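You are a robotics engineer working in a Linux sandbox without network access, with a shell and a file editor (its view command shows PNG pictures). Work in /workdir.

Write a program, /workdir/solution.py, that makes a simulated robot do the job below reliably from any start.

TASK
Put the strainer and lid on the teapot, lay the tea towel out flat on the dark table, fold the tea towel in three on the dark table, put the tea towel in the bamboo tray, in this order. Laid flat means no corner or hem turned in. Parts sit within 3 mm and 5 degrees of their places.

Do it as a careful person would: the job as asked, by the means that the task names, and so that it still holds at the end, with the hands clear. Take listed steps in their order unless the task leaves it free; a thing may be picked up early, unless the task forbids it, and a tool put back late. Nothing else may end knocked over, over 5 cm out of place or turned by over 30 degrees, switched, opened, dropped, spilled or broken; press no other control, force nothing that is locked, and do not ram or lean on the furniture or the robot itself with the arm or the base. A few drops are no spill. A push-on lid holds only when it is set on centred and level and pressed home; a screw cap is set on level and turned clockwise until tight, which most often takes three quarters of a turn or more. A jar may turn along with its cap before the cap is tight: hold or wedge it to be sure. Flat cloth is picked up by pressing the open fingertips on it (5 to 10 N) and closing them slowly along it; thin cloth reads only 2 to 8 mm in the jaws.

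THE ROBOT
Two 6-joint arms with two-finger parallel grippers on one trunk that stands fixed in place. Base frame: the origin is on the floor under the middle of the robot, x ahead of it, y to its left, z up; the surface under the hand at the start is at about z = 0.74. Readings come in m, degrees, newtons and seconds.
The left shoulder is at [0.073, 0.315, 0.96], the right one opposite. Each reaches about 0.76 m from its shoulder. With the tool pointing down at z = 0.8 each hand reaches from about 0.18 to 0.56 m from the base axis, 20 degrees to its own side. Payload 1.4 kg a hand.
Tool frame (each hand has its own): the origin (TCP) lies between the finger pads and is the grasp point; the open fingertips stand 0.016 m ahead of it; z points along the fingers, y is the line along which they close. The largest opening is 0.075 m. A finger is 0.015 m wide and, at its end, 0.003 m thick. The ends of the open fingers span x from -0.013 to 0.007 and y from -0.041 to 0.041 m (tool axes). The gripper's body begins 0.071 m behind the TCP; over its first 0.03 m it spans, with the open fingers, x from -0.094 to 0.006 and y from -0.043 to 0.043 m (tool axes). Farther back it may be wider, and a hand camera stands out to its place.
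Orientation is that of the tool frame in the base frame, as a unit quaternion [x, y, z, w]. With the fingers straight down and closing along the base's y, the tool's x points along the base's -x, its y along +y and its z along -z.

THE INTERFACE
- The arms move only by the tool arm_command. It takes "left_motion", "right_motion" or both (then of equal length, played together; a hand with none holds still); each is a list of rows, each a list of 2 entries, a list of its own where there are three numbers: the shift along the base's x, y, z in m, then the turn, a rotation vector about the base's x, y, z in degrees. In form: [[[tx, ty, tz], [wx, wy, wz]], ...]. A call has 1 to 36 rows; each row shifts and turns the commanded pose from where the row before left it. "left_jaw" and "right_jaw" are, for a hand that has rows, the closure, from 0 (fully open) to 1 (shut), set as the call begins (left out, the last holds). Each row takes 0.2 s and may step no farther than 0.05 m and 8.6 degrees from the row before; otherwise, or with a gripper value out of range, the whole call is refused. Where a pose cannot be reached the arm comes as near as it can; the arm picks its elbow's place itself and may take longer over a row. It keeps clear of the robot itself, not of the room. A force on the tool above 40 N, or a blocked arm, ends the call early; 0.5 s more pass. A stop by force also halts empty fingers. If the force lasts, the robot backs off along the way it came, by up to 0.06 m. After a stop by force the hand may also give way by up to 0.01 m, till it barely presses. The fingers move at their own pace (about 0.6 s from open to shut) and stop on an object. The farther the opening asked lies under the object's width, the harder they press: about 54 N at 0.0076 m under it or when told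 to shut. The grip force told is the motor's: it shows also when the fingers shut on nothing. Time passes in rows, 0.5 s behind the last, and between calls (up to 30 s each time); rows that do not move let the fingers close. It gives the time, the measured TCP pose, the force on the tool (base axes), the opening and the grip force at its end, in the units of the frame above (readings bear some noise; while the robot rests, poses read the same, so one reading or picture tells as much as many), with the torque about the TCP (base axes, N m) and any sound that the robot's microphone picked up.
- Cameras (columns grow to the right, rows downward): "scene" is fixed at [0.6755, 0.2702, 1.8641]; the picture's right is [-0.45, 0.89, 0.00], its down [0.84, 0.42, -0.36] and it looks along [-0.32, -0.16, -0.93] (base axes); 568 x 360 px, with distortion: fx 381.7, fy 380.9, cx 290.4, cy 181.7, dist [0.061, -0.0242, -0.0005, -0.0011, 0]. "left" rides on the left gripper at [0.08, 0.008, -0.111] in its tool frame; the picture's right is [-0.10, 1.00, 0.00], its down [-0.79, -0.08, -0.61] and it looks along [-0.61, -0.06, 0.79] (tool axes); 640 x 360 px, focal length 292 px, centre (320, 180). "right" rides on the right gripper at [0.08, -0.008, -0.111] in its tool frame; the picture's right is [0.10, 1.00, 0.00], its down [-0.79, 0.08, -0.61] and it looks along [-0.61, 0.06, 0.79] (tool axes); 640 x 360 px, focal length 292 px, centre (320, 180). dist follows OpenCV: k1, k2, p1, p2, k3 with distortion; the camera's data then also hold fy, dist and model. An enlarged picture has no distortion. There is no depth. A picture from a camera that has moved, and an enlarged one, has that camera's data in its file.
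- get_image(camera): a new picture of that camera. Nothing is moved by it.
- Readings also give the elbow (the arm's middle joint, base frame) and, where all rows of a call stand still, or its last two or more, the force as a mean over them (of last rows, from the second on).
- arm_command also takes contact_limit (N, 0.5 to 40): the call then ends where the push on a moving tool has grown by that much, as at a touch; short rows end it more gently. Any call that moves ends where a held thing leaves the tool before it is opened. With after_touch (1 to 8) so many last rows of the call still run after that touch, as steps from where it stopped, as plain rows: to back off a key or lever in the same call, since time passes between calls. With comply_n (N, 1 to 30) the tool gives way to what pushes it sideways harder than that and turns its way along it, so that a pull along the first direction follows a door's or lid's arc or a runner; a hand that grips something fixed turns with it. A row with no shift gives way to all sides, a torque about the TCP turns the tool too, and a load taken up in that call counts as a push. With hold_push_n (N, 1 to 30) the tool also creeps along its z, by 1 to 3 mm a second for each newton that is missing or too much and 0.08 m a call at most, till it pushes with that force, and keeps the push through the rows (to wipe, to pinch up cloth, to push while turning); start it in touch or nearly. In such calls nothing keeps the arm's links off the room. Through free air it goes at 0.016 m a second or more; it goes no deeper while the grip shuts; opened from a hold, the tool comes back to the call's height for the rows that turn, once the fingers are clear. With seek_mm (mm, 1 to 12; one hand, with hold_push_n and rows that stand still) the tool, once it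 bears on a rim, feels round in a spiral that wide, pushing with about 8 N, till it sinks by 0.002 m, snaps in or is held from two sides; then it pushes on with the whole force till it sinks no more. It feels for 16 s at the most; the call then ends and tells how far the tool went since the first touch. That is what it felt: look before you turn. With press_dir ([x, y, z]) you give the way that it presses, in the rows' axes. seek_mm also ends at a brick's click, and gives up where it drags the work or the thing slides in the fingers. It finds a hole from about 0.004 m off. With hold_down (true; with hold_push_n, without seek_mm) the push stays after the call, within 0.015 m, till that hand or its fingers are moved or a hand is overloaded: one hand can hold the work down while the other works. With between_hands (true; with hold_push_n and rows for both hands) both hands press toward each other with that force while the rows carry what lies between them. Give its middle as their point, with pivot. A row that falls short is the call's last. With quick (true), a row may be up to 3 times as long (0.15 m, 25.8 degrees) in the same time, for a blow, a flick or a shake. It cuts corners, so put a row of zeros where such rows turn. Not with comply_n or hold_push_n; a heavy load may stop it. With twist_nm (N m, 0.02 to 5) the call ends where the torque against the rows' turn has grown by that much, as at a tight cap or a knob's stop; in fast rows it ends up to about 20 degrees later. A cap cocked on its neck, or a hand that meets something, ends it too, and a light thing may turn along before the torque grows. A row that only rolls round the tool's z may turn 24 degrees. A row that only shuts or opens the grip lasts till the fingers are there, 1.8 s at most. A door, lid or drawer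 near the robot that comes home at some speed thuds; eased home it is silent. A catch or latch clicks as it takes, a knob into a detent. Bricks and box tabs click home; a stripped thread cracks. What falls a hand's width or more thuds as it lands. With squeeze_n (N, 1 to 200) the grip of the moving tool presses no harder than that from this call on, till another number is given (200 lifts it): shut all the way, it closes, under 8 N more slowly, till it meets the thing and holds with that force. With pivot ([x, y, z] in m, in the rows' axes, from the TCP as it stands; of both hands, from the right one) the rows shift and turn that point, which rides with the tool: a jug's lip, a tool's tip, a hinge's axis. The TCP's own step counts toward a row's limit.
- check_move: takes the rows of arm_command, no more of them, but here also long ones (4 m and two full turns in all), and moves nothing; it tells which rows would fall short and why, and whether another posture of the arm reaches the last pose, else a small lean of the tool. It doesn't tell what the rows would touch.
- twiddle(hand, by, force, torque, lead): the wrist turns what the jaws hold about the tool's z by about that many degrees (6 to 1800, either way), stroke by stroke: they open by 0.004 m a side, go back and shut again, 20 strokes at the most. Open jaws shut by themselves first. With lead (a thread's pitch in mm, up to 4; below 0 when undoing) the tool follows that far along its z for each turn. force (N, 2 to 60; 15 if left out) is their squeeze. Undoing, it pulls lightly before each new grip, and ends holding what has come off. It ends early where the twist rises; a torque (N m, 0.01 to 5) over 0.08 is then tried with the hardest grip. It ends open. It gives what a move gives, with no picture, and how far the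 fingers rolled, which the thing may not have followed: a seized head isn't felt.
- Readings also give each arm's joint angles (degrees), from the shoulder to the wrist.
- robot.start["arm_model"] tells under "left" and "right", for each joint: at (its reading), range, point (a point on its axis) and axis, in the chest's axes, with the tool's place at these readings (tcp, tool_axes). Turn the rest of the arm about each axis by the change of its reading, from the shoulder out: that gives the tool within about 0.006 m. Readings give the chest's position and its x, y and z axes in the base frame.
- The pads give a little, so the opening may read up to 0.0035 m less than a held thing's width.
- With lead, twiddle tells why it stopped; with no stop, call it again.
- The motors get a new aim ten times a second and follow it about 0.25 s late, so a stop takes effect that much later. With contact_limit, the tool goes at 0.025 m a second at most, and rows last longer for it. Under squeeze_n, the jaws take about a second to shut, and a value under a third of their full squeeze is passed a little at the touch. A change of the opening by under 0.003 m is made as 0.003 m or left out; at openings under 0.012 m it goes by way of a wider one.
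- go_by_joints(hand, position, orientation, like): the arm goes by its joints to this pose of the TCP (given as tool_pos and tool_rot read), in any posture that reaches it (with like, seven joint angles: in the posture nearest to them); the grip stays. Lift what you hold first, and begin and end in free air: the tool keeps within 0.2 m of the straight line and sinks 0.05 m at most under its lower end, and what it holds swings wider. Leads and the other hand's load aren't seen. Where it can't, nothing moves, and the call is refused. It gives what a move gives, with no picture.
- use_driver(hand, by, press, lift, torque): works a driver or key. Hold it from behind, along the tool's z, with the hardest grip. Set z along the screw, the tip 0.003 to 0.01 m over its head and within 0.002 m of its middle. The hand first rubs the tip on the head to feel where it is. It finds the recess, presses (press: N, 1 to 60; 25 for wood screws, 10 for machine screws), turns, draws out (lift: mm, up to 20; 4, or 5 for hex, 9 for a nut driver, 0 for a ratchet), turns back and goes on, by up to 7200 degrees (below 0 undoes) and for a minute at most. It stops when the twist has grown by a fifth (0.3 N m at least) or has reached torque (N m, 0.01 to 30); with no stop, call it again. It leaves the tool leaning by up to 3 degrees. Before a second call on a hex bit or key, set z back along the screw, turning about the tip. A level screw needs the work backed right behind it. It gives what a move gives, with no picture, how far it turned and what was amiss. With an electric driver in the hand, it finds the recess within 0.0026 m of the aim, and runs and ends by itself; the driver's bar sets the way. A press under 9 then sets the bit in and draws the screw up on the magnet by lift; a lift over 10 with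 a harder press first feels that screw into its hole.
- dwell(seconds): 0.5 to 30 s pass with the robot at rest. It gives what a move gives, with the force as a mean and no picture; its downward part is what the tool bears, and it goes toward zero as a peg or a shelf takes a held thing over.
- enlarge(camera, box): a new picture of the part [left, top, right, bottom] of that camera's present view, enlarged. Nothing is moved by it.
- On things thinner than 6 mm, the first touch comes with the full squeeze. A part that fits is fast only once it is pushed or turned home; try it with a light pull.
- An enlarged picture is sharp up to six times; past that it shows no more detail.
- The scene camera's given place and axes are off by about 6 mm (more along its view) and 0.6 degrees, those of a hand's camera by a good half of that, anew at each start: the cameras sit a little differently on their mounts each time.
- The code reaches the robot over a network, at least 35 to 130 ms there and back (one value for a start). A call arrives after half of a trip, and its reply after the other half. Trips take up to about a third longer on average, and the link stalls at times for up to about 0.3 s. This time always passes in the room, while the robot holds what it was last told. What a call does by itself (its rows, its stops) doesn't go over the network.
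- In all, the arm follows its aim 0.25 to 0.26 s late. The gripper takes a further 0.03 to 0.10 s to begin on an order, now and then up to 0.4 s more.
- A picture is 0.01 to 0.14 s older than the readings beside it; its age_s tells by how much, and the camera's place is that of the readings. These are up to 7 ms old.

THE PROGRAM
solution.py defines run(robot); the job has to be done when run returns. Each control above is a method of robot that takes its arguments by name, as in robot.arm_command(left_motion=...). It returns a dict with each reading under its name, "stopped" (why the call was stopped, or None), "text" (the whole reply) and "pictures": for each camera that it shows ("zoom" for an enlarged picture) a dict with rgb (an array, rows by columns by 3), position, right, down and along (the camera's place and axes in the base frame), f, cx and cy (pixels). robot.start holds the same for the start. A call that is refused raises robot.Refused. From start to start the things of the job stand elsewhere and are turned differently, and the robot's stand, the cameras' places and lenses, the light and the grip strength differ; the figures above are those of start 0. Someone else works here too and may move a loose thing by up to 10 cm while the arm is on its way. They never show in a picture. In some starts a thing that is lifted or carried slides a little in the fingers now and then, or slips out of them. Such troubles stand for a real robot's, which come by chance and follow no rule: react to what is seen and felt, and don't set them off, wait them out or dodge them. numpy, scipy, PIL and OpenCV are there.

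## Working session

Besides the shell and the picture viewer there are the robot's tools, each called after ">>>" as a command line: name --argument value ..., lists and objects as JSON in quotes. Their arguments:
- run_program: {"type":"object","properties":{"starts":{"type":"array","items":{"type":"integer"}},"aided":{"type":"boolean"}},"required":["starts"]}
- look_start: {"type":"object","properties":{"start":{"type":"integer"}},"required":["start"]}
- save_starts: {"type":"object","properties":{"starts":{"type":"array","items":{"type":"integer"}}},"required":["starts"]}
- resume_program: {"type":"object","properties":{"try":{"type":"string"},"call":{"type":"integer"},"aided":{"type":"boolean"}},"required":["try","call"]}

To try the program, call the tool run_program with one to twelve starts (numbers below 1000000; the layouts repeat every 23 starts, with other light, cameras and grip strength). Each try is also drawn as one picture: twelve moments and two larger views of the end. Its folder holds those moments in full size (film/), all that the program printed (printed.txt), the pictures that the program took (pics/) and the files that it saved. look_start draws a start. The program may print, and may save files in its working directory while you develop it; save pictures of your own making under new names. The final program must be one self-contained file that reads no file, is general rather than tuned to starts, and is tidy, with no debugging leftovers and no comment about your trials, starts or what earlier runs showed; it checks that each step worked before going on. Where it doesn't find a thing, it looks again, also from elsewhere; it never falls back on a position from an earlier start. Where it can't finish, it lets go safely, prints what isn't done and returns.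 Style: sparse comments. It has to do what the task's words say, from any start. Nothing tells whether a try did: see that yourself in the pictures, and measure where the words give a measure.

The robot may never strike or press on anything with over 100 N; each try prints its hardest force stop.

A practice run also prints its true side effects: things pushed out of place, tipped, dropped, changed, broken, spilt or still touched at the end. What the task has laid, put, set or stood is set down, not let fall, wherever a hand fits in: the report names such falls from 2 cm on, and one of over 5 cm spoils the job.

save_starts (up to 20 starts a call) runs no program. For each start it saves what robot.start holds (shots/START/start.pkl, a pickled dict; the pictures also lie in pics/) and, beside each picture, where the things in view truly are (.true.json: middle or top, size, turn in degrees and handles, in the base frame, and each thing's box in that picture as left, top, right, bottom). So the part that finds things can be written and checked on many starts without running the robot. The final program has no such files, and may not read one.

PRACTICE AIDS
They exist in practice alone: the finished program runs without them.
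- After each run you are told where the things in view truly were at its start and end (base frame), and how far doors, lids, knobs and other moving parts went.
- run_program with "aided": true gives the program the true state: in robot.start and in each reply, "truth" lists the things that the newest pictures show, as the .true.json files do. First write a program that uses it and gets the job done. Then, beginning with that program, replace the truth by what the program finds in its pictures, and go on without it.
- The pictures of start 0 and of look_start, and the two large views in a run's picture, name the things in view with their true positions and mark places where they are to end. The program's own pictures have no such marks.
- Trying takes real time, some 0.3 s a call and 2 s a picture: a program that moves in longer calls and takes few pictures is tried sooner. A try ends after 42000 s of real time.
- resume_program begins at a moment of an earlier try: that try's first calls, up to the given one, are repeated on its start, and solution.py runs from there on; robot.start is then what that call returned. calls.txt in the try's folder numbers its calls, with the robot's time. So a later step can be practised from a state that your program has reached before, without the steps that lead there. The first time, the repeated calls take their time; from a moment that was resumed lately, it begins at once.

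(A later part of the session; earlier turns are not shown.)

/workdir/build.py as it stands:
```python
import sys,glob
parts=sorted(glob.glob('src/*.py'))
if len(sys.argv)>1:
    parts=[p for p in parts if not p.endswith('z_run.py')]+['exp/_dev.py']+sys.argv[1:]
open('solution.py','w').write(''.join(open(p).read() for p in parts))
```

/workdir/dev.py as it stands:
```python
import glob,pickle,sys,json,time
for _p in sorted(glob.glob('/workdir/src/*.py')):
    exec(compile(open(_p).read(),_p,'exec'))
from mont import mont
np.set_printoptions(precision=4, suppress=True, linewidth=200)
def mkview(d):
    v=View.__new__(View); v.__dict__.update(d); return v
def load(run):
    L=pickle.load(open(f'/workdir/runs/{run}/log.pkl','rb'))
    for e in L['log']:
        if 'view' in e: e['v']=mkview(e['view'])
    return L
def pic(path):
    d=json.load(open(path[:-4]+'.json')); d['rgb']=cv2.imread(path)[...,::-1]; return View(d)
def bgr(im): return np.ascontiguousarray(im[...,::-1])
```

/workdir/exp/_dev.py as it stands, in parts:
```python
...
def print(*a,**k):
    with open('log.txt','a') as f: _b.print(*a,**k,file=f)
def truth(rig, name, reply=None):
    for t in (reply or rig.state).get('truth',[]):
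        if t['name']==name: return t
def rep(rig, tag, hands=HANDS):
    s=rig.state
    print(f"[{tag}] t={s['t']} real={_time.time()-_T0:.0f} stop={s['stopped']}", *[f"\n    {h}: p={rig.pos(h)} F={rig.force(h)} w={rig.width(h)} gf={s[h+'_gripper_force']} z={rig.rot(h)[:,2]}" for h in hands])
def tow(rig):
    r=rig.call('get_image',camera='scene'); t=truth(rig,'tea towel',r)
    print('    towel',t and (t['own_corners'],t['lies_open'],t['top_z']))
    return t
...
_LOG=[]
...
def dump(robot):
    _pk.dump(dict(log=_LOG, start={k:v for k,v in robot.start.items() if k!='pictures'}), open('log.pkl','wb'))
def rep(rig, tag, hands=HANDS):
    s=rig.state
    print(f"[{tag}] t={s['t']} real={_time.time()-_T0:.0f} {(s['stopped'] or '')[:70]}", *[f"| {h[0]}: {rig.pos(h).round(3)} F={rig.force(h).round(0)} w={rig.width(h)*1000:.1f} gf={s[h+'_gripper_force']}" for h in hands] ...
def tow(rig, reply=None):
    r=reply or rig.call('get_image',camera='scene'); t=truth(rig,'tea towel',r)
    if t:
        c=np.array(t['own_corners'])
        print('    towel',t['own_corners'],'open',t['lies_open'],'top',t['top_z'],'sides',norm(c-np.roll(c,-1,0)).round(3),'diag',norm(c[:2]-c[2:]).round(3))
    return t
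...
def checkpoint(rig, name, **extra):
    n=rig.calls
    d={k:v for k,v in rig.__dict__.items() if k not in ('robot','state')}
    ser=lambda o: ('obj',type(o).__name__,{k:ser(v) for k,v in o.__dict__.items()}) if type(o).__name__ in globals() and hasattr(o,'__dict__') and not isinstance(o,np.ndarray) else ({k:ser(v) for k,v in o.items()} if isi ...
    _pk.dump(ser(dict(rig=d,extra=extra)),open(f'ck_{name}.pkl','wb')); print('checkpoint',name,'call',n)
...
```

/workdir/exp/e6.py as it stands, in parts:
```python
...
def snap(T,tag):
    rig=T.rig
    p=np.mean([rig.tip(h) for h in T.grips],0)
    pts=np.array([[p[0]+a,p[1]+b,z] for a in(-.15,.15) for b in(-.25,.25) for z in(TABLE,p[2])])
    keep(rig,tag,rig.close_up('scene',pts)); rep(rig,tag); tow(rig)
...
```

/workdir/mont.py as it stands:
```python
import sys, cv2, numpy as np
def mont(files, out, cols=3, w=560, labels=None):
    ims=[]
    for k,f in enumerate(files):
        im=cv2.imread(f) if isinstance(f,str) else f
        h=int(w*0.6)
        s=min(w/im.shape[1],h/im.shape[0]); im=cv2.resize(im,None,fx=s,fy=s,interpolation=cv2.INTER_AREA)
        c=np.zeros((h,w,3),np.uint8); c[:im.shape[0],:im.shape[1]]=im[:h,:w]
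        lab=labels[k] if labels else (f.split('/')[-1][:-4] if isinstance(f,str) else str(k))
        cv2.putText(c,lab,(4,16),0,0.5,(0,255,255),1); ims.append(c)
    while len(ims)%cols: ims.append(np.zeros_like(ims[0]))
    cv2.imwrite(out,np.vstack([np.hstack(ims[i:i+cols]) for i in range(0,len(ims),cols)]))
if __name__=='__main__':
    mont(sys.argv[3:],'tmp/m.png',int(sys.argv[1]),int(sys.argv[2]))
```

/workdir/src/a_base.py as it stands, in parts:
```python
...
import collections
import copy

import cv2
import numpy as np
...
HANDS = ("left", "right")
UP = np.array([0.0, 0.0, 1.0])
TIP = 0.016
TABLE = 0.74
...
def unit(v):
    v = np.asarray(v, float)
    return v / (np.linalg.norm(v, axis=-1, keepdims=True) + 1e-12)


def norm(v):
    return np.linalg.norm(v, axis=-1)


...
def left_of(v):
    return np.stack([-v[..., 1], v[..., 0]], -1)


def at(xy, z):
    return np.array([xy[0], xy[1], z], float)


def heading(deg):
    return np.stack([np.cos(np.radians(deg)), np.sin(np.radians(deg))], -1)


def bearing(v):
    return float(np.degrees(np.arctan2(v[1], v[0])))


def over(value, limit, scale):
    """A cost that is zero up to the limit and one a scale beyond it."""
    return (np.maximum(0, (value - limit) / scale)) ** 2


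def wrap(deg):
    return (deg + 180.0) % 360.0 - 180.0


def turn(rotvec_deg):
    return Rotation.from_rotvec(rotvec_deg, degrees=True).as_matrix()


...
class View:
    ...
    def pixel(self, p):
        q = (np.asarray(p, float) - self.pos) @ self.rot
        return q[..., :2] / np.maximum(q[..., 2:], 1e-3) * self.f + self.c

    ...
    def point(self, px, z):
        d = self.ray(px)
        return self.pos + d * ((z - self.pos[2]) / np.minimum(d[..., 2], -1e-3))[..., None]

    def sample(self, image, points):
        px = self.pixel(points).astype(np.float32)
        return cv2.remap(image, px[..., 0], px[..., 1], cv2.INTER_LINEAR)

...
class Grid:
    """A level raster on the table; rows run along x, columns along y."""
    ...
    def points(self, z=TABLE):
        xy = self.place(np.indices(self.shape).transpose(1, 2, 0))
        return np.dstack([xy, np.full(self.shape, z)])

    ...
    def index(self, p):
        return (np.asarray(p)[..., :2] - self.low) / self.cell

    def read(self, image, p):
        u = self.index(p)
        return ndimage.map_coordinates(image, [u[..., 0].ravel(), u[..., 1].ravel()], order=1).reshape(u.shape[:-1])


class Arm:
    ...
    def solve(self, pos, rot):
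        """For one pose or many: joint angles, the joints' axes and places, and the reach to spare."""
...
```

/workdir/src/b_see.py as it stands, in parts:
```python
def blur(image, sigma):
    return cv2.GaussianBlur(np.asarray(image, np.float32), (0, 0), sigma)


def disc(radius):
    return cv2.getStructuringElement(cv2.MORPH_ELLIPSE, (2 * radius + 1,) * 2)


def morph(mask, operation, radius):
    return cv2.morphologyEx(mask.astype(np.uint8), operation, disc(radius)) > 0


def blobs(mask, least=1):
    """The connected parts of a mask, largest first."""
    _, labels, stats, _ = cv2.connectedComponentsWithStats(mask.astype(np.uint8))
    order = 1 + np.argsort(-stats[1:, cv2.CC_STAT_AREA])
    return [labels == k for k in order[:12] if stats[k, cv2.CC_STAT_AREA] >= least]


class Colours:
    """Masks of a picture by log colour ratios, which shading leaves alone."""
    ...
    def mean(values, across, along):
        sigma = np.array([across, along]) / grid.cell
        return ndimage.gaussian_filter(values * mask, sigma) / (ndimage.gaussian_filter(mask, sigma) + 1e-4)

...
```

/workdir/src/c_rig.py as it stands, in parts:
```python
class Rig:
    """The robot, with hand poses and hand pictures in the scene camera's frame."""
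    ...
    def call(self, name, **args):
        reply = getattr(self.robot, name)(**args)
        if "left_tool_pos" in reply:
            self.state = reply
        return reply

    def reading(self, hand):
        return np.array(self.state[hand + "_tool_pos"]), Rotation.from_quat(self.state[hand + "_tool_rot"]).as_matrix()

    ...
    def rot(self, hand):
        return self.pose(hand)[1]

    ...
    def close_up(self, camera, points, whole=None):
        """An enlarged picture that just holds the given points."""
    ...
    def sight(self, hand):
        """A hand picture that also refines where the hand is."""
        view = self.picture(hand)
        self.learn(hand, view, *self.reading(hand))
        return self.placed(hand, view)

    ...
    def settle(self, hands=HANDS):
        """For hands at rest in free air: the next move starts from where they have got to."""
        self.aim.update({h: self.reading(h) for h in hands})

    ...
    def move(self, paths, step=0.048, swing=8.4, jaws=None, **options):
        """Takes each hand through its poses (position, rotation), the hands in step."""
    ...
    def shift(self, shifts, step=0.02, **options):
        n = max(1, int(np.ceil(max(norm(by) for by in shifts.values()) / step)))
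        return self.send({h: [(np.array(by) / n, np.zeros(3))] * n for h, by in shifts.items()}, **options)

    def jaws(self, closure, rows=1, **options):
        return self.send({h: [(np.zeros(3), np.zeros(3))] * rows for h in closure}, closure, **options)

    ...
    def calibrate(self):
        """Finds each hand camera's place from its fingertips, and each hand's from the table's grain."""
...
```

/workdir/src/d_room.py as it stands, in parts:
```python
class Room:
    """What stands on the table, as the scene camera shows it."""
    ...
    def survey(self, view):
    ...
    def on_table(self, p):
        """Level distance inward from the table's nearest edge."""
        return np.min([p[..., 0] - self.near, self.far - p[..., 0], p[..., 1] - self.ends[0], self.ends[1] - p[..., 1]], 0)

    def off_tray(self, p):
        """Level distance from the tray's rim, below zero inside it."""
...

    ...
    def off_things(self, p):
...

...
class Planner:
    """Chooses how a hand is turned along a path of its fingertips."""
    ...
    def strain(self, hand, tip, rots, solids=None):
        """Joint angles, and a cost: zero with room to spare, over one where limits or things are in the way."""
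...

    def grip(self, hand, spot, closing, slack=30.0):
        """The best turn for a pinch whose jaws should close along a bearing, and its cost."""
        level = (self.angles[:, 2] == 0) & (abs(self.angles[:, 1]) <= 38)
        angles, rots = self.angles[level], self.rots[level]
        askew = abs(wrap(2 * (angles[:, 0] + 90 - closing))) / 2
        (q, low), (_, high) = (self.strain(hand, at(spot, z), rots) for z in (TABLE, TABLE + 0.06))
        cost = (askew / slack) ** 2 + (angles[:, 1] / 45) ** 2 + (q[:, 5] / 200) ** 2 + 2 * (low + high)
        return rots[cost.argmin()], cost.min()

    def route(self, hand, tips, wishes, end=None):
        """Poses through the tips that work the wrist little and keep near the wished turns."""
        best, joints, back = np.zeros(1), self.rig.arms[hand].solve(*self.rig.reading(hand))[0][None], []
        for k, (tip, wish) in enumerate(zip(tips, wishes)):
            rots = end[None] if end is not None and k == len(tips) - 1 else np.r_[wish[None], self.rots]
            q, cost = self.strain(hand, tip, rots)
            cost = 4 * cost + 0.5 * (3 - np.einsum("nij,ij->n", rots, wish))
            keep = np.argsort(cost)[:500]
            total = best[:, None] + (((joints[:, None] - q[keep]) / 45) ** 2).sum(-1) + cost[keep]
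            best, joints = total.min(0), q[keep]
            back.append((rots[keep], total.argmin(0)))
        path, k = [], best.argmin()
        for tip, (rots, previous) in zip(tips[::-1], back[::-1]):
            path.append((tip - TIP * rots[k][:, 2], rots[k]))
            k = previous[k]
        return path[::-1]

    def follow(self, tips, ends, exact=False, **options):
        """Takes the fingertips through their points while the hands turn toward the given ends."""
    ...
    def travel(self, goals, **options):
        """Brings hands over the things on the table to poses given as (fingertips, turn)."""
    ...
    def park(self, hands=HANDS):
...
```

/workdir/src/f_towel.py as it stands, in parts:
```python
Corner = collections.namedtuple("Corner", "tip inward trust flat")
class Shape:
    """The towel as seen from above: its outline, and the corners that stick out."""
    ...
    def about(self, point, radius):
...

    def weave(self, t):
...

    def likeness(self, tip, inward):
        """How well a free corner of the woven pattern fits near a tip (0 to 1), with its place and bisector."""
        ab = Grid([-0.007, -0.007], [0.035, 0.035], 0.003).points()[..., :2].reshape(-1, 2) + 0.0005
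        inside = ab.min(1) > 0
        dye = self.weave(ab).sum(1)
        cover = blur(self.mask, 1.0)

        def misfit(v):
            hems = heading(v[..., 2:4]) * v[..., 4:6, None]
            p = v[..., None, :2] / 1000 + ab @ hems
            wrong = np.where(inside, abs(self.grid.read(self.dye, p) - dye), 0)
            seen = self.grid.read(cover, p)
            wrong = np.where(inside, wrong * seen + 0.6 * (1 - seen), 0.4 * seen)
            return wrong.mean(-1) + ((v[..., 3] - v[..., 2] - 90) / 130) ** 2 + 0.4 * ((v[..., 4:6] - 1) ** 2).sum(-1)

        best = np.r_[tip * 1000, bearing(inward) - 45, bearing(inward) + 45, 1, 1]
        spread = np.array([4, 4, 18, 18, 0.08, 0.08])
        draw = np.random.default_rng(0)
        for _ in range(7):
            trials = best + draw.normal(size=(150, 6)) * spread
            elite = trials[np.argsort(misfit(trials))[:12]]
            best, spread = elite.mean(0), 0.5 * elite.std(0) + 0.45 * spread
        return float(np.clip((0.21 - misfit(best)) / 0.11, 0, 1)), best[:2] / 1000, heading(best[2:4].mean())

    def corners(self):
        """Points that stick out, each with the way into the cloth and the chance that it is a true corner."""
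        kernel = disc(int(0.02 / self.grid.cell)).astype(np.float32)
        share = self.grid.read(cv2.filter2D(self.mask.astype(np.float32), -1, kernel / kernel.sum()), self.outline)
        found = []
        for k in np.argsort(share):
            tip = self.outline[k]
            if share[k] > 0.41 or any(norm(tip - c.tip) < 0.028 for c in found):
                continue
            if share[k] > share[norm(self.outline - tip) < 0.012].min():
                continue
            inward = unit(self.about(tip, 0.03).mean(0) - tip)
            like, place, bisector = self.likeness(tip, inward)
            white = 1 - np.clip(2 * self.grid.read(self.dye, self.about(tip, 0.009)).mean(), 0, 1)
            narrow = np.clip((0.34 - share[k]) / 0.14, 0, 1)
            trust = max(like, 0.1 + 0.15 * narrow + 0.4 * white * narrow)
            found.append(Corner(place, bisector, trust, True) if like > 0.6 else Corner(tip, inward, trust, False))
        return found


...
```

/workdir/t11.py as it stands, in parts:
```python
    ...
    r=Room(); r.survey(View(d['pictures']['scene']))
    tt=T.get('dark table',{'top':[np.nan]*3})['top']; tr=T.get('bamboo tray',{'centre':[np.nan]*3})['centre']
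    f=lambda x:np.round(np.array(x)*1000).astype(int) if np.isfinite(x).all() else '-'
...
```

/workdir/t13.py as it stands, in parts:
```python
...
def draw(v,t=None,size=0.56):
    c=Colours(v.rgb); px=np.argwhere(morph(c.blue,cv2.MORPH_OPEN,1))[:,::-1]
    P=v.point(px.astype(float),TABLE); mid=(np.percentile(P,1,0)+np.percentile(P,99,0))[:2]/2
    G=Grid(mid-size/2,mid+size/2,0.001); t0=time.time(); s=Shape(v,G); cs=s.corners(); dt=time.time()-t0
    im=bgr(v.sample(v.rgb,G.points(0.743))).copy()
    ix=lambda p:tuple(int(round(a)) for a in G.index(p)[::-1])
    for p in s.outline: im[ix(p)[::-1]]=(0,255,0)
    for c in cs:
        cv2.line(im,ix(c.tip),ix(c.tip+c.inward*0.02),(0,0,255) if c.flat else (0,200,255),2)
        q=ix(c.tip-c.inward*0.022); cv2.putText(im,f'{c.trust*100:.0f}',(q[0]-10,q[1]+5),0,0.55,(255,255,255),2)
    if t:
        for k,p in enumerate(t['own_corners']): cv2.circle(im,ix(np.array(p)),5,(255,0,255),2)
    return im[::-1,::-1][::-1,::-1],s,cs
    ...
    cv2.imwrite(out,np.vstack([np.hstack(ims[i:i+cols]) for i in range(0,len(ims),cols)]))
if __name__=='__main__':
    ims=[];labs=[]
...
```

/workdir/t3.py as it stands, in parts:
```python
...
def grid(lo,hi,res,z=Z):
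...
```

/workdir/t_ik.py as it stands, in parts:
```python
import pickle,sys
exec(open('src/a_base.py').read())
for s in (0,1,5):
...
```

View /workdir/tmp/m.png

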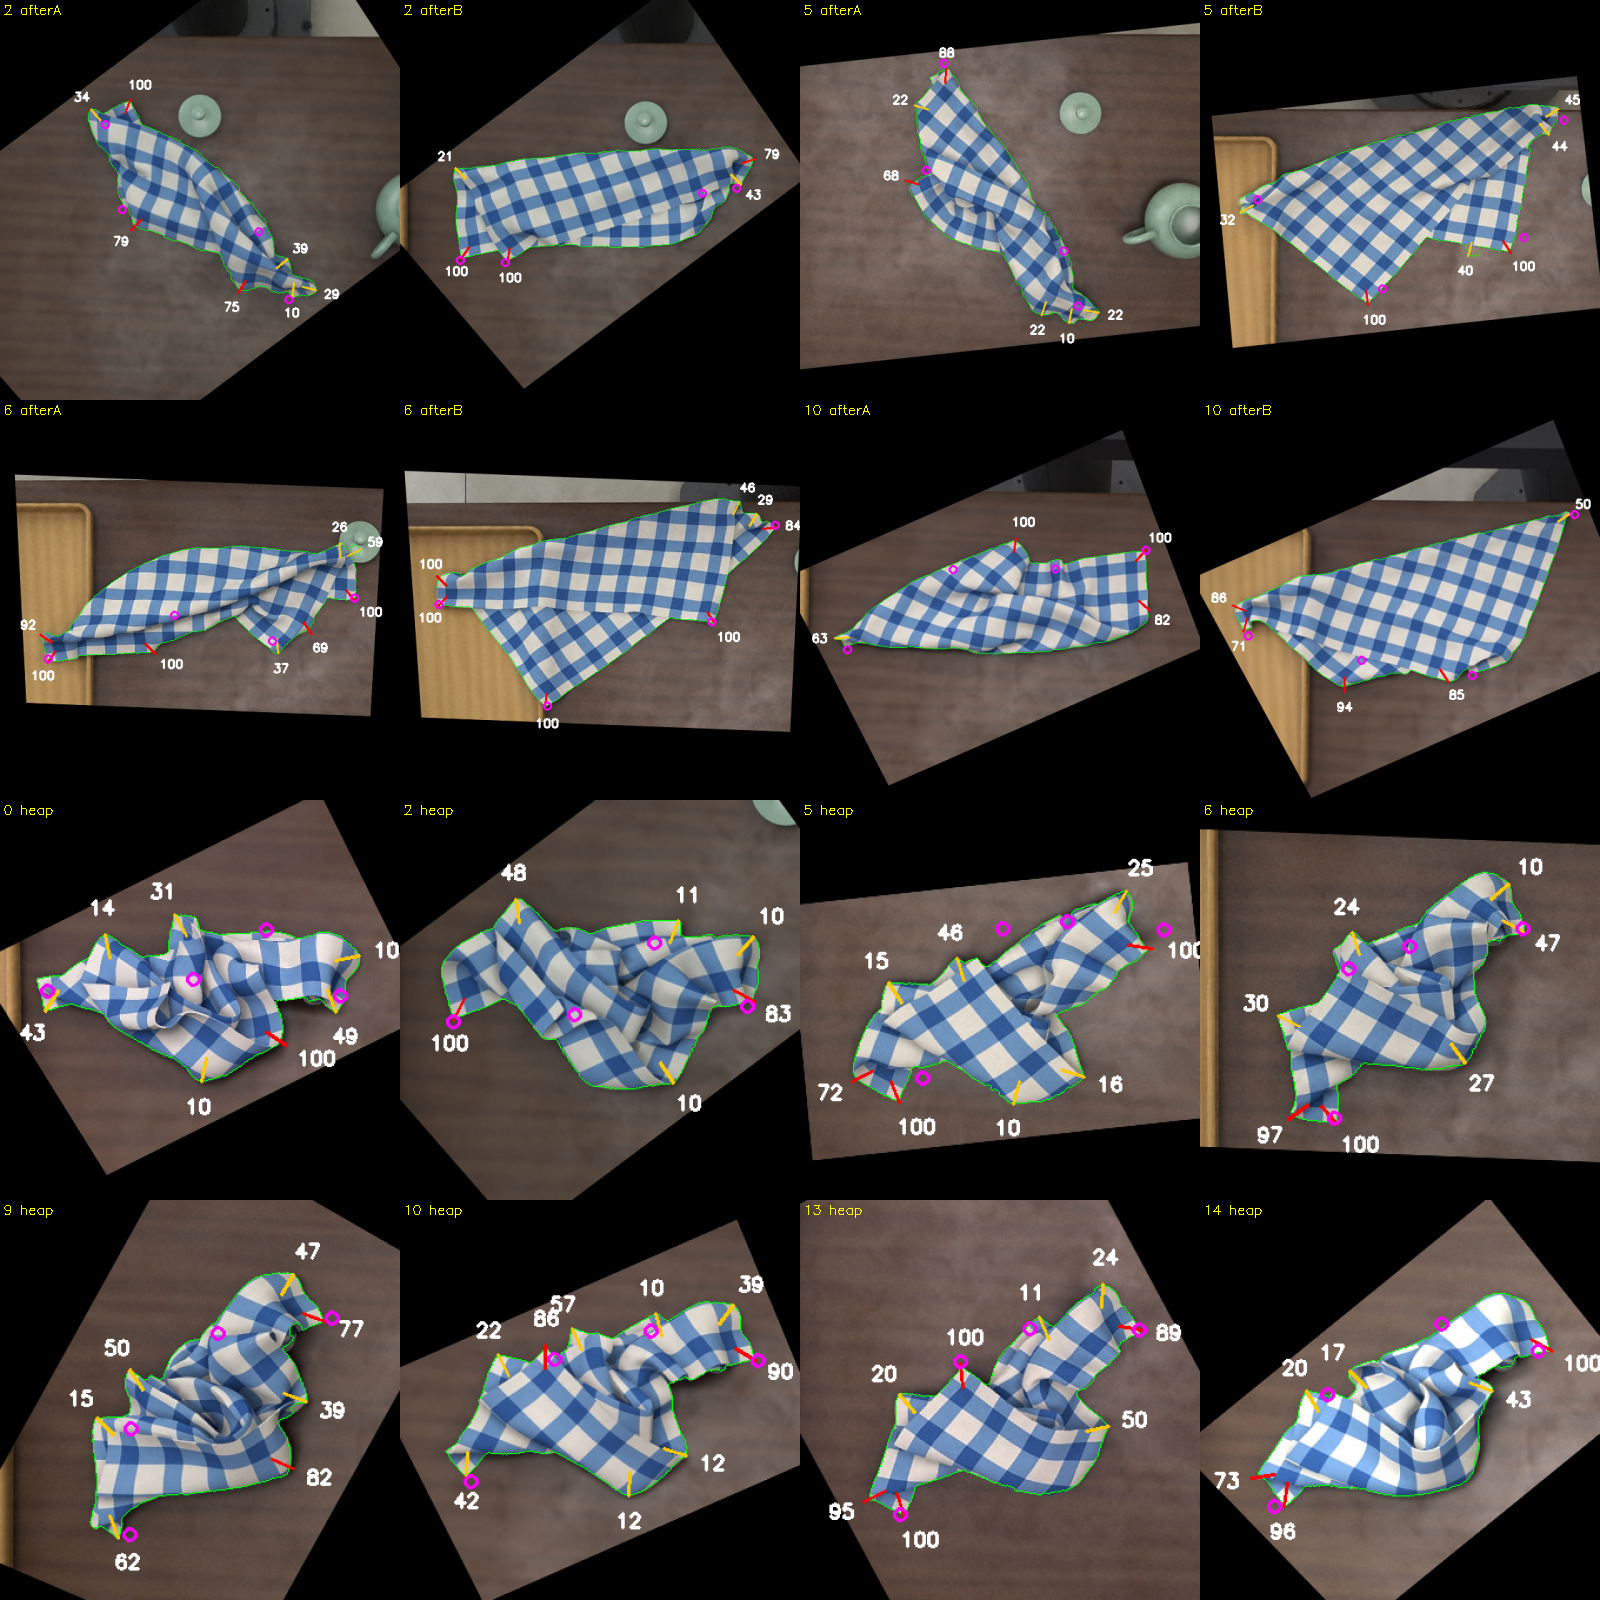

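```bash
cd /workdir && cat > t14.py <<'E'
from dev import *
import re,os
def offset(run,L):
    txt=open(f'runs/{run}/log.txt').readline()
    n=[float(x) for x in re.findall(r'-?\d+\.\d*',txt)]
    T={t['name']:t for t in L['start']['truth']}
    return (np.array(n[1:3])-T['bamboo tray']['centre'][:2]+np.array(n[-2:])-T['teapot']['centre'][:2])/2
def shape_of(v,size=0.6):
    c=Colours(v.rgb); px=np.argwhere(morph(c.blue,cv2.MORPH_OPEN,1))[:,::-1]
    P=v.point(px.astype(float),TABLE); mid=(np.percentile(P,1,0)+np.percentile(P,99,0))[:2]/2
    G=Grid(mid-size/2,mid+size/2,0.001); return Shape(v,G)
def samples(runs):
    for run in runs:
        L=load(run); off=offset(run,L)
        for e in L['log']:
            if e.get('truth') and e['truth']['top_z']>0.7:
                s=shape_of(e['v']); C=np.array(e['truth']['own_corners'])
                C=e['v'].point(e['v'].pixel(C+[*off,0]),TABLE)[:,:2]
                yield run,e,s,C
if __name__=='__main__':
    runs=sorted(os.path.basename(os.path.dirname(p)) for p in glob.glob(f'runs/{sys.argv[1]}_*/log.pkl'))
    rows=[]
    for run,e,s,C in samples(runs):
        for c in s.corners():
            P=c.tip+(Grid([-.025,-.025],[.045,.025],0.0005).points()[...,:2])@np.array([c.inward,left_of(c.inward)])
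            im=bgr(e['v'].sample(e['v'].rgb,np.dstack([P,np.full(P.shape[:2],.743)]))).copy()
            d=norm(C-c.tip).min()
            cv2.putText(im,f'{c.trust*100:.0f}',(2,14),0,0.5,(0,255,0) if d<0.014 else (0,0,255),2)
            rows.append((c.trust,im))
    rows.sort(key=lambda r:-r[0]); n=int(sys.argv[2]); ims=[r[1] for r in rows[:n]]
    while len(ims)%16: ims.append(0*ims[0])
    cv2.imwrite('tmp/m.png',np.vstack([np.hstack(ims[i:i+16]) for i in range(0,len(ims),16)])); print(len(rows))
E
python3 - <<'E'
p='src/f_towel.py'; s=open(p).read()
old=s[s.index('    def likeness'):s.index('    def corners')]
new='''    def likeness(self, tip, inward):
        """How well a free corner of the woven pattern fits near a tip (0 to 1), with its place and bisector."""
        ab = Grid([-0.0051, -0.0051], [0.035, 0.035], 0.0026).points()[..., :2].reshape(-1, 2) + 0.0012
        inside = ab.min(1) > 0
        dye = self.weave(ab).sum(1)
        weight = np.exp(-norm(ab) / 0.02)
        cover = blur(self.mask, 0.7)

        def misfit(v):
            hems = heading(v[..., 2:4]) * v[..., 4:6, None]
            p = v[..., None, :2] / 1000 + ab @ hems
            seen = self.grid.read(cover, p)
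            wrong = np.where(inside, seen * (2 * (self.grid.read(self.dye, p) - dye)) ** 2 + (1 - seen) ** 2, seen ** 2)
            warp = ((v[..., 3] - v[..., 2] - 90) / 130) ** 2 + 0.5 * ((v[..., 4:6] - 1) ** 2).sum(-1)
            return np.minimum(wrong, 1) @ weight / weight.sum() + warp

        best = np.r_[tip * 1000, bearing(inward) - 45, bearing(inward) + 45, 1, 1]
        spread = np.array([3, 3, 18, 18, 0.08, 0.08])
        draw = np.random.default_rng(0)
        for _ in range(9):
            trials = best + draw.normal(size=(150, 6)) * spread
            elite = trials[np.argsort(misfit(trials))[:12]]
            best, spread = elite.mean(0), 0.5 * elite.std(0) + 0.45 * spread
        return 1 - float(misfit(best)), best[:2] / 1000, heading(best[2:4].mean())

'''
s=s.replace(old,new).replace("trust = max(like, 0.1 + 0.15 * narrow + 0.4 * white * narrow)","trust = like").replace("like > 0.6","like > 0.9")
open(p,'w').write(s)
E
python3 t14.py 009 80
```

```text
152
```

View /workdir/tmp/m.png

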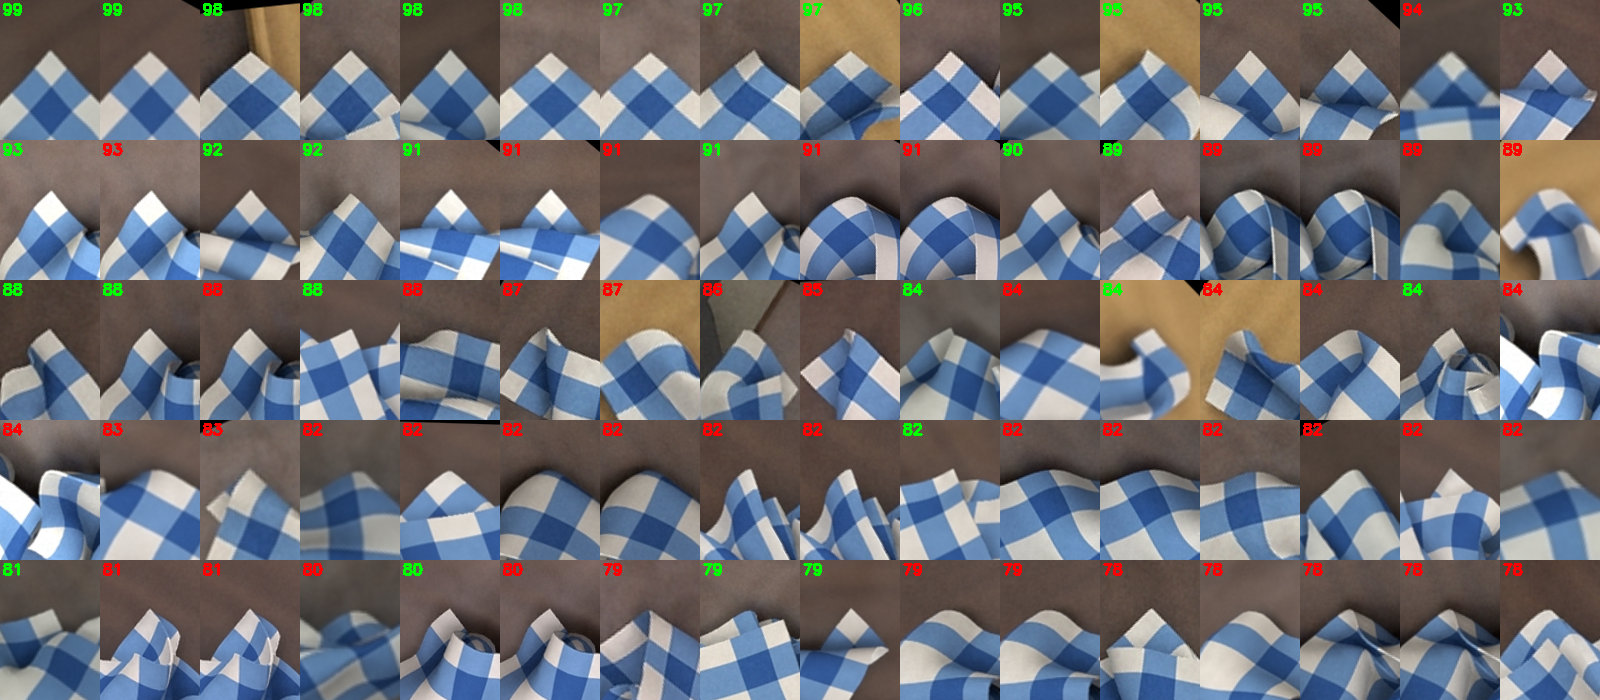

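```bash
cd /workdir && python3 - <<'E'
p='src/f_towel.py'; s=open(p).read()
old=s[s.index('    def corners'):]
new='''    def share(self, radius):
        """For each point of the outline, the part of a disc about it that is cloth."""
        kernel = disc(int(radius / self.grid.cell)).astype(np.float32)
        return self.grid.read(cv2.filter2D(self.mask.astype(np.float32), -1, kernel / kernel.sum()), self.outline)

    def corners(self):
        """Points that stick out, each with the way into the cloth and the chance that it is a true corner."""
        wide, close = self.share(0.016), self.share(0.006)
        found = []
        for k in np.argsort(wide):
            tip = self.outline[k]
            around = norm(self.outline - tip) < 0.008
            if wide[k] > 0.43 or wide[k] > wide[around].min() or any(norm(tip - c.tip) < 0.016 for c in found):
                continue
            inward = unit(self.about(tip, 0.03).mean(0) - tip)
            like, place, bisector = self.likeness(tip, inward)
            like -= 0.6 * max(0, close[around].min() - 0.36)
            white = 1 - np.clip(2 * self.grid.read(self.dye, self.about(tip, 0.008)).mean(), 0, 1)
            narrow = np.clip((0.3 - len(self.about(tip, 0.04)) * self.grid.cell ** 2 / (np.pi * 0.04 ** 2)) / 0.15, 0, 1)
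            trust = max(np.clip((like - 0.78) / 0.18, 0, 1), 0.1 + (0.2 + 0.45 * white) * narrow)
            found.append(Corner(place, bisector, trust, True) if like > 0.9 else Corner(tip, inward, trust, False))
        return found

    def hemmed(self, a, b):
        """Whether one straight hem runs between two corners."""
        gaps = norm(np.linspace(a.tip, b.tip, 20)[:, None] - self.outline[::2]).min(1)
        along = unit(b.tip - a.tip)
        square = all(abs(abs(c.inward @ along) - 0.7) < 0.2 for c in (a, b))
        return a.flat and b.flat and square and gaps.max() < 0.015

    def box(self):
        """The tightest rectangle round the cloth: middle, long axis, length and width."""
        middle, size, angle = cv2.minAreaRect(self.hull.astype(np.float32))
        axis = heading(angle if size[0] > size[1] else angle + 90)
        return np.array(middle), axis * np.sign(axis[0]), max(size), min(size)


class Towel:
    """Spreads, folds and stows the towel."""

    INSET = 0.015
    HOVER = TABLE + 0.12
    SIDE = {"left": 1, "right": -1}

    def __init__(self, rig, room, planner):
        self.rig, self.room, self.planner = rig, room, planner
        self.grips = {}
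        self.luck = np.random.default_rng(1)

    def look(self):
        self.planner.park()
        whole = self.rig.look("scene")
        grid = Grid([0.05, -0.9], [0.95, 0.9], 0.004)
        blue = whole.sample(Colours(whole.rgb, 0.6).blue.astype(np.float32), grid.points()) > 0.5
        parts = blobs(morph(morph(blue, cv2.MORPH_CLOSE, 5), cv2.MORPH_OPEN, 2), 200)
        if not parts:
            return None
        cells = grid.place(np.argwhere(morph(parts[0], cv2.MORPH_DILATE, 10)))
        self.view = self.rig.close_up("scene", np.c_[cells, np.full(len(cells), TABLE)], whole)
        shape = Shape(self.view, Grid(cells.min(0), cells.max(0), 0.001))
        return shape if shape.area > 0.005 else None

    def pinch(self, spots, opening=0.4):
        """Pinches the cloth up at (place, closing direction) with each hand named."""
        rig = self.rig
        rots = self.planner.grips(spots)[0]

        def poses(*heights):
            return {h: [(at(spots[h][0], z) - TIP * rot[:, 2], rot) for z in heights] for h, rot in rots.items()}

        self.planner.travel({h: (at(spots[h][0], self.HOVER), rots[h]) for h in spots}, jaws=dict.fromkeys(spots, opening))
        for h in spots:
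            rig.sight(h)
        rig.move(poses(TABLE + 0.03), step=0.04)
        rig.settle(spots)
        rig.move(poses(TABLE - 0.015), step=0.015)
        rig.jaws(dict.fromkeys(spots, 1), rows=2)
        self.grips = rots
        return self.holds()

    def holds(self):
        return all(self.rig.width(h) > 0.0012 for h in self.grips)

    def release(self):
        hands, self.grips = list(self.grips), {}
        self.rig.jaws(dict.fromkeys(hands, 0.3), rows=1)
        self.rig.shift({h: 0.05 * UP for h in hands}, step=0.025)

    def stretch(self, most=0.39):
        """Draws the hands apart until the cloth is taut, eases off, and returns its span."""
        rig = self.rig
        rig.settle()
        while self.holds():
            line = rig.tip("left") - rig.tip("right")
            lag = (rig.aim["left"][0] - rig.aim["right"][0] - rig.reading("left")[0] + rig.reading("right")[0]) @ unit(line)
            if lag > 0.026:
                by = unit(line) * (lag - 0.008) / 2
                rig.shift({"left": -by, "right": by})
                rig.settle()
            if lag > 0.026 or norm(line) > most:
                return norm(rig.tip("left") - rig.tip("right"))
            rig.shift({"left": 0.018 * unit(line), "right": -0.018 * unit(line)})
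        return None

    def reach(self, hand, spot, most=0.55):
        radius = norm(spot - self.rig.arms[hand].base)
        return (over(radius, most, 0.05) + over(radius, most - 0.2, 0.5) + over(-radius, -0.25, 0.06)
                + over(-spot[..., 0], -0.215, 0.025))

    def access(self, hand, spot):
        """The cost of pinching or letting go at a place."""
        return (self.reach(hand, spot) + over(-self.room.off_things(spot), -0.07, 0.04)
                + over(-abs(self.room.off_tray(spot)), -0.03, 0.025) + over(-self.room.on_table(spot), -0.02, 0.012))

    def plot(self, hands, span, length, width, drag, border, extra):
        """Where to lay hanging cloth: the hands' last places and the way in which it trails."""
        room = self.room
        x, y, angle = np.meshgrid(room.near + np.arange(0.025, 0.45, 0.02), np.arange(-0.6, 0.61, 0.02), np.arange(-180, 180, 15))
        middle, trail = np.c_[x.ravel(), y.ravel()], heading(angle.ravel())
        across = left_of(trail) * np.sign(trail[:, :1] + 1e-6)
        cost = over(-across[:, 1], -0.8, 0.3) * (len(hands) - 1)
        for h in hands:
            spot = middle + self.SIDE[h] * span / 2 * across
            cost = cost + self.access(h, spot) + self.reach(h, spot + trail * (length + drag), 0.68)
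        cover = [(a, b) for a in np.linspace(0, length + drag, 7) for b in np.linspace(-width / 2, width / 2, 5)]
        cloth = middle[:, None] + np.array(cover) @ np.stack([trail, across], 1)
        cost = cost + over(-room.off_things(cloth).min(1), -0.045, 0.025) + over(-room.on_table(cloth).min(1), -border, 0.015)
        cost = cost + extra(middle, trail, across, room.off_tray(cloth))
        k = cost.argmin()
        return {h: middle[k] + self.SIDE[h] * span / 2 * across[k] for h in hands}, trail[k]

    def turned(self, was, now):
        """The hands' turns that keep each pinch as it was made when the cloth's direction changes."""
        return {h: turn([0, 0, bearing(now[h]) - bearing(was[h])]) @ rot for h, rot in self.grips.items()}

    def lay(self, spots, trail, length, drag, ends):
        """Lowers hanging cloth on to the table while drawing it along, and lets go."""
        start = length + drag
        way = [(start - 0.08, length - 0.03), (drag + 0.07, 0.07), (0.03, 0.04), (0, 0.008)]
        self.planner.follow({h: [at(p + trail * start, TABLE + length + 0.03)] for h, p in spots.items()}, ends)
        self.rig.call("dwell", seconds=0.5)
        self.snap("hang")
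        self.planner.follow({h: [at(p + trail * a, TABLE + z) for a, z in way] for h, p in spots.items()}, ends, step=0.04)
        self.release()

    def trail_out(self, hand, corner):
        """Hangs the towel by one corner and trails it out on the table."""
        other = HANDS[hand == "left"]

        def extra(middle, trail, across, tray):
            end = middle + trail * 0.43
            return self.access(other, end) + 0.5 * (tray < 0).mean(1) + over(self.SIDE[hand] * trail[:, 1], -0.6, 0.3)

        spots, trail = self.plot([hand], 0, 0.43, 0.2, 0.05, 0.05, extra)
        ends = self.turned({hand: corner.inward}, {hand: trail})
        start = spots[hand] + trail * 0.48
        self.planner.follow({hand: [at(corner.tip, TABLE + 0.15), at((corner.tip + start) / 2, TABLE + 0.42)]}, ends)
        self.lay(spots, trail, 0.45, 0.03, ends)

    def spread_by(self, corners):
        """Hangs the towel between two corners and lays it down toward the robot."""
        was = {h: c.inward for h, c in corners.items()}
        hem = unit(corners["left"].tip - corners["right"].tip)
        apart = min(norm(corners["left"].tip - corners["right"].tip) - 0.04, 0.4)
        middle = np.array([0.45, np.clip((corners["left"].tip[1] + corners["right"].tip[1]) / 2, -0.1, 0.1)])
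        ahead = {h: unit([0.6, -self.SIDE[h]]) for h in HANDS}
        self.planner.follow({h: [at(self.rig.tip(h), TABLE + 0.1), at(middle + [0, self.SIDE[h] * apart / 2], TABLE + 0.41)]
                             for h in HANDS}, self.turned(was, ahead))
        span = self.stretch()
        print("    span", span, "apart", apart)
        if span is None:
            return self.put_down()
        if span > 0.385:
            kind, length, drag, border = "diagonal", 0.23, 0.13, 0.06
        elif span > 0.32:
            kind, length, drag, border = "long", 0.29, 0.08, 0.03
        else:
            kind, length, drag, border = "short", 0.37, 0.04, 0.02

        def extra(middle, trail, across, tray):
            cost = ((1 - trail[:, 0]) / 0.3)
            return cost + (1.5 * (tray < 0).mean(1) if kind == "diagonal" else over(-tray.min(1), -0.03, 0.02))

        spots, trail = self.plot(HANDS, span, length, span + 0.02, drag, border, extra)
        print("    plot", kind, spots, trail)
        into = {h: (kind != "diagonal") * trail - self.SIDE[h] * left_of(trail) for h in HANDS}
        self.lay(spots, trail, length, drag, self.turned(was, into))

    def put_down(self):
        """Lowers whatever is still held on to a free part of the table."""
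        held = [h for h in self.grips if self.rig.width(h) > 0.0012]
        for h in set(self.grips) - set(held):
            del self.grips[h]
            self.rig.jaws({h: 0.3})
            self.planner.park([h])
        if held:
            self.trail_out(held[0], Corner(self.rig.tip(held[0])[:2], self.grips[held[0]][:2, 0], 0, False))

    def spot(self, corner):
        return corner.tip + self.INSET * corner.inward, left_of(corner.inward)

    def choose(self, shape):
        """The corner, or the two, by which lifting the towel should open it most."""
        corners = shape.corners()
        options = [(0.3 * c.trust - 0.15 * self.access(h, self.spot(c)[0]), {h: c}) for c in corners for h in HANDS]
        for a, b in itertools.permutations(corners, 2):
            apart = norm(a.tip - b.tip)
            if shape.area < 0.029 or apart < 0.17 or a.tip[1] < b.tip[1] - 0.05:
                continue
            if shape.hemmed(a, b):
                worth = 1.6 if apart < 0.33 else 1.2
            else:
                worth = np.interp(apart, [0.17, 0.24, 0.31, 0.37, 0.41], [0.6, 0.95, 0.95, 0.7, 0.6])
            options.append((worth * a.trust * b.trust - 0.15 * (self.access("left", self.spot(a)[0])
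                                                                + self.access("right", self.spot(b)[0])), {"left": a, "right": b}))
        options = sorted(options, key=lambda o: -o[0])[:6]
        rated = [worth - 0.1 * self.planner.grips({h: self.spot(c) for h, c in pick.items()})[1] + self.luck.normal(0, 0.02)
                 for worth, pick in options]
        return options[np.argmax(rated)][1]

    def is_flat(self, shape):
        _, _, length, width = shape.box()
        corners = [c for c in shape.corners() if c.flat]
        return (len(corners) == 4 and length > 0.365 and width > 0.287 and shape.area > 0.96 * length * width)

    def open_up(self, shape):
        pick = self.choose(shape)
        print("    pick", {h: (c.tip.round(3), round(c.trust, 2), c.flat) for h, c in pick.items()})
        self.note(pick)
        if not self.pinch({h: self.spot(c) for h, c in pick.items()}):
            print("    missed")
            return self.release()
        print("    widths", [self.rig.width(h) for h in pick])
        if len(pick) == 1:
            return self.trail_out(*next(iter(pick.items())))
        return self.spread_by(pick)
'''
s=s.replace(old,new); open(p,'w').write(s)
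p='src/a_base.py'; s=open(p).read()
s=s.replace('import copy\n','import copy\nimport itertools\n'); open(p,'w').write(s)
p='src/d_room.py'; s=open(p).read()
old=s[s.index('    def grip(self'):s.index('    def route(self')]
new='''    def balls(self, hand, tip, rots):
        """Spheres (x, y, z, radius) that fill the hand and the forearm."""
        pos = tip - TIP * rots[..., 2]
        places = self.rig.arms[hand].solve(pos, rots)[2]
        arm = np.stack([places[:, 2], (places[:, 2] + places[:, 3]) / 2, places[:, 3], places[:, 4]], 1)
        centres = np.concatenate([pos[:, None] + self.BODY[:, :3] @ np.swapaxes(rots, -1, -2), arm], 1)
        return centres, np.r_[self.BODY[:, 3], [0.05] * 4]

    def grips(self, spots, slack=30.0):
        """Turns for pinches at (place, closing direction), clear of things and of each other; and their cost."""
        level = (self.angles[:, 2] == 0) & (abs(self.angles[:, 1]) <= 38)
        angles, rots = self.angles[level], self.rots[level]
        choices = []
        for hand, (spot, closing) in spots.items():
            askew = abs(wrap(2 * (angles[:, 0] + 90 - bearing(closing)))) / 2
            (q, low), (_, high) = (self.strain(hand, at(spot, z), rots) for z in (TABLE, TABLE + 0.06))
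            cost = (askew / slack) ** 2 + (angles[:, 1] / 45) ** 2 + (q[:, 5] / 200) ** 2 + 2 * (low + high)
            keep = np.argsort(cost)[:60]
            choices.append((cost[keep], rots[keep], self.balls(hand, at(spot, TABLE), rots[keep])))
        cost = choices[0][0]
        if len(choices) == 2:
            (a, ra), (b, rb) = choices[0][2], choices[1][2]
            gap = (norm(a[:, None, :, None] - b[:, None]) - ra[:, None] - rb).min((2, 3))
            cost = cost[:, None] + choices[1][0] + over(-gap, -0.05, 0.02)
        best = np.unravel_index(cost.argmin(), cost.shape)
        return {hand: choice[1][k] for hand, choice, k in zip(spots, choices, best)}, cost.min()

'''
s=s.replace(old,new); open(p,'w').write(s)
E
cat >> exp/_dev.py <<'E'
def see(T,tag):
    s=T.look(); rig=T.rig
    r=rig.call('dwell',seconds=0.5) if False else rig.state
    t=truth(rig,'tea towel',rig.state)
    keep(rig,tag,T.view,truth=t)
    if s: print(tag,'area',round(s.area,4),'box',np.round(s.box()[2:],3),'call',rig.calls,'t',rig.state['t'],'real',round(_time.time()-_T0))
    if t: tow(rig,rig.state)
    return s
def _snap(T,tag):
    rig=T.rig
    p=np.mean([rig.tip(h) for h in T.grips],0)
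    pts=np.array([[p[0]+a,p[1]+b,z] for a in(-.15,.15) for b in(-.22,.22) for z in(TABLE,p[2])])
    keep(rig,'~'+tag,rig.close_up('scene',pts)); rep(rig,tag,list(T.grips))
    if truth(rig,'tea towel'): tow(rig,rig.state)
def _note(T,pick): _LOG[-1]['pick']={h:tuple(c) for h,c in pick.items()}
Towel.snap=_snap; Towel.note=_note
def guarded(f):
    def run(robot):
        import traceback
        try: f(robot)
        except BaseException: print(traceback.format_exc())
        finally: dump(robot)
    return run
def setup(robot):
    rig=Rig(robot); room=Room(); P=Planner(rig,room); T=Towel(rig,room,P)
    rig.park(); room.survey(rig.look('scene')); print('room',room.near,room.tray,room.pot)
    for n in ('tea strainer','teapot lid'):
        t=truth(rig,n,robot.start)
        if t: room.parts[n]=np.array(t['centre'][:2]+[t['foot_top_z'][1]])
    rig.calibrate()
    return rig,room,P,T
E
cat > exp/e7.py <<'E'
@guarded
def run(robot):
    rig,room,P,T=setup(robot)
    for k in range(7):
        s=see(T,f's{k}'); checkpoint(rig,f's{k}',room=room)
        if s is None or k==6: break
        if T.is_flat(s) and abs(s.box()[1][0])>0.9: print('FLAT'); break
        T.open_up(s)
E
python3 t14.py 009 64 && python3 build.py exp/e7.py && python3 t12.py 2>&1 | cut -c1-170 | grep -vE "towel|margin [0-9]" | head -40
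```

```text
189
room 0.194 (array([ 0.429, -0.309]), array([ 1., -0.]), array([0.183, 0.117])) [0.4068 0.5125]
s0 area 0.0214 box [0.27  0.142] call 20 t 0.0 real 1
checkpoint s0 call 20
    pick {'right': (array([0.451, 0.013]), np.float64(0.6), False)}
    widths [0.075]
[hang] t=0.0 real=3  | r: [0.346 0.093 1.226] F=[0. 1. 0.] w=75.0 gf=0.1
s1 area 0.0214 box [0.27  0.142] call 35 t 0.0 real 3
checkpoint s1 call 35
    pick {'right': (array([0.451, 0.013]), np.float64(0.6), False)}
    widths [0.075]
[hang] t=0.0 real=5  | r: [0.346 0.093 1.226] F=[0. 1. 0.] w=75.0 gf=0.1
s2 area 0.0214 box [0.27  0.142] call 50 t 0.0 real 5
checkpoint s2 call 50
    pick {'right': (array([0.451, 0.013]), np.float64(0.6), False)}
    widths [0.075]
[hang] t=0.0 real=7  | r: [0.346 0.093 1.226] F=[0. 1. 0.] w=75.0 gf=0.1
s3 area 0.0214 box [0.27  0.142] call 65 t 0.0 real 7
checkpoint s3 call 65
    pick {'right': (array([0.451, 0.013]), np.float64(0.6), False)}
    widths [0.075]
[hang] t=0.0 real=9  | r: [0.346 0.093 1.226] F=[0. 1. 0.] w=75.0 gf=0.1
s4 area 0.0214 box [0.27  0.142] call 80 t 0.0 real 9
checkpoint s4 call 80
    pick {'right': (array([0.451, 0.013]), np.float64(0.6), False)}
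    widths [0.075]
[hang] t=0.0 real=11  | r: [0.346 0.093 1.226] F=[0. 1. 0.] w=75.0 gf=0.1
s5 area 0.0214 box [0.27  0.142] call 95 t 0.0 real 11
checkpoint s5 call 95
    pick {'left': (array([0.451, 0.013]), np.float64(0.6), False)}
    widths [0.075]
[hang] t=0.0 real=13  | l: [ 0.348 -0.126  1.226] F=[-1. -1. -0.] w=75.0 gf=0.0
s6 area 0.0214 box [0.27  0.142] call 110 t 0.0 real 13
checkpoint s6 call 110
13.352888822555542
```

View /workdir/tmp/m.png

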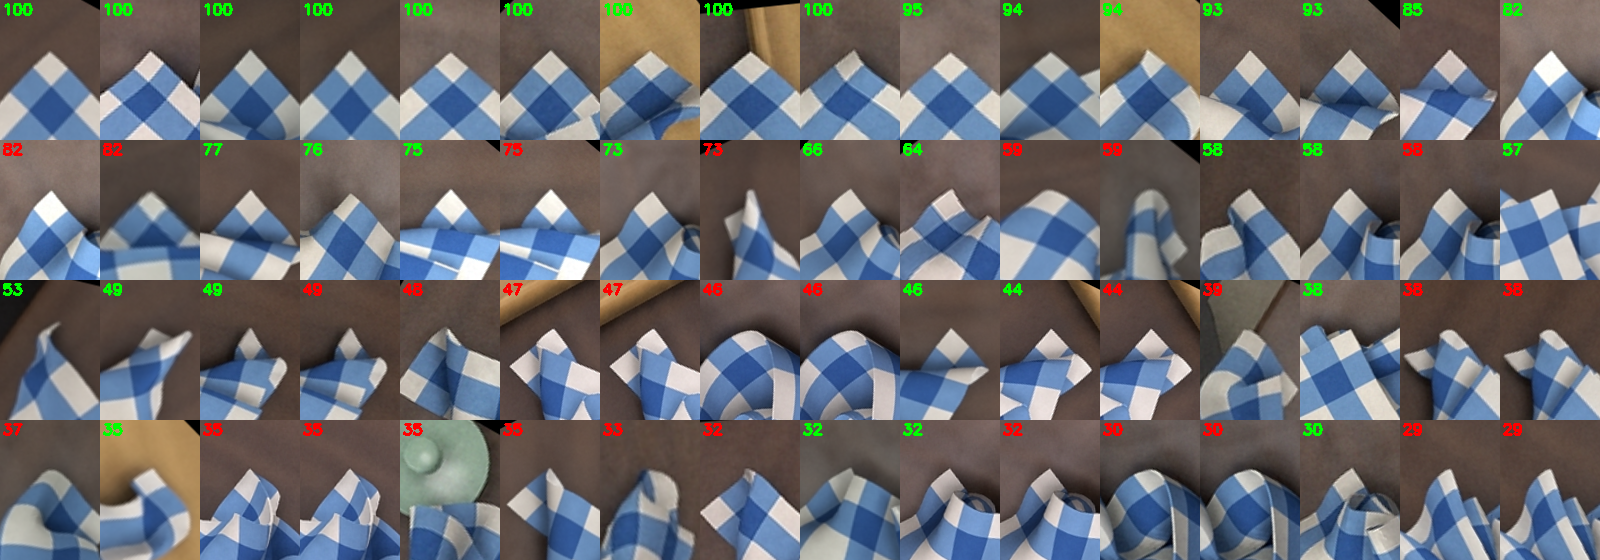

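```bash
cd /workdir && python3 - <<'E'
p='src/f_towel.py'; s=open(p).read()
s=s.replace('''        options = [(0.3 * c.trust - 0.15 * self.access(h, self.spot(c)[0]), {h: c}) for c in corners for h in HANDS]''','''        options = [(0.2 * c.trust + 0.12 * norm(c.tip - shape.middle) / norm(shape.hull - shape.middle).max()
                    - 0.15 * self.access(h, self.spot(c)[0]), {h: c}) for c in corners for h in HANDS]''')
s=s.replace("self.luck.normal(0, 0.02)","self.luck.normal(0, 0.01)")
open(p,'w').write(s)
E
python3 build.py exp/e7.py
```

```text
(no output)
```

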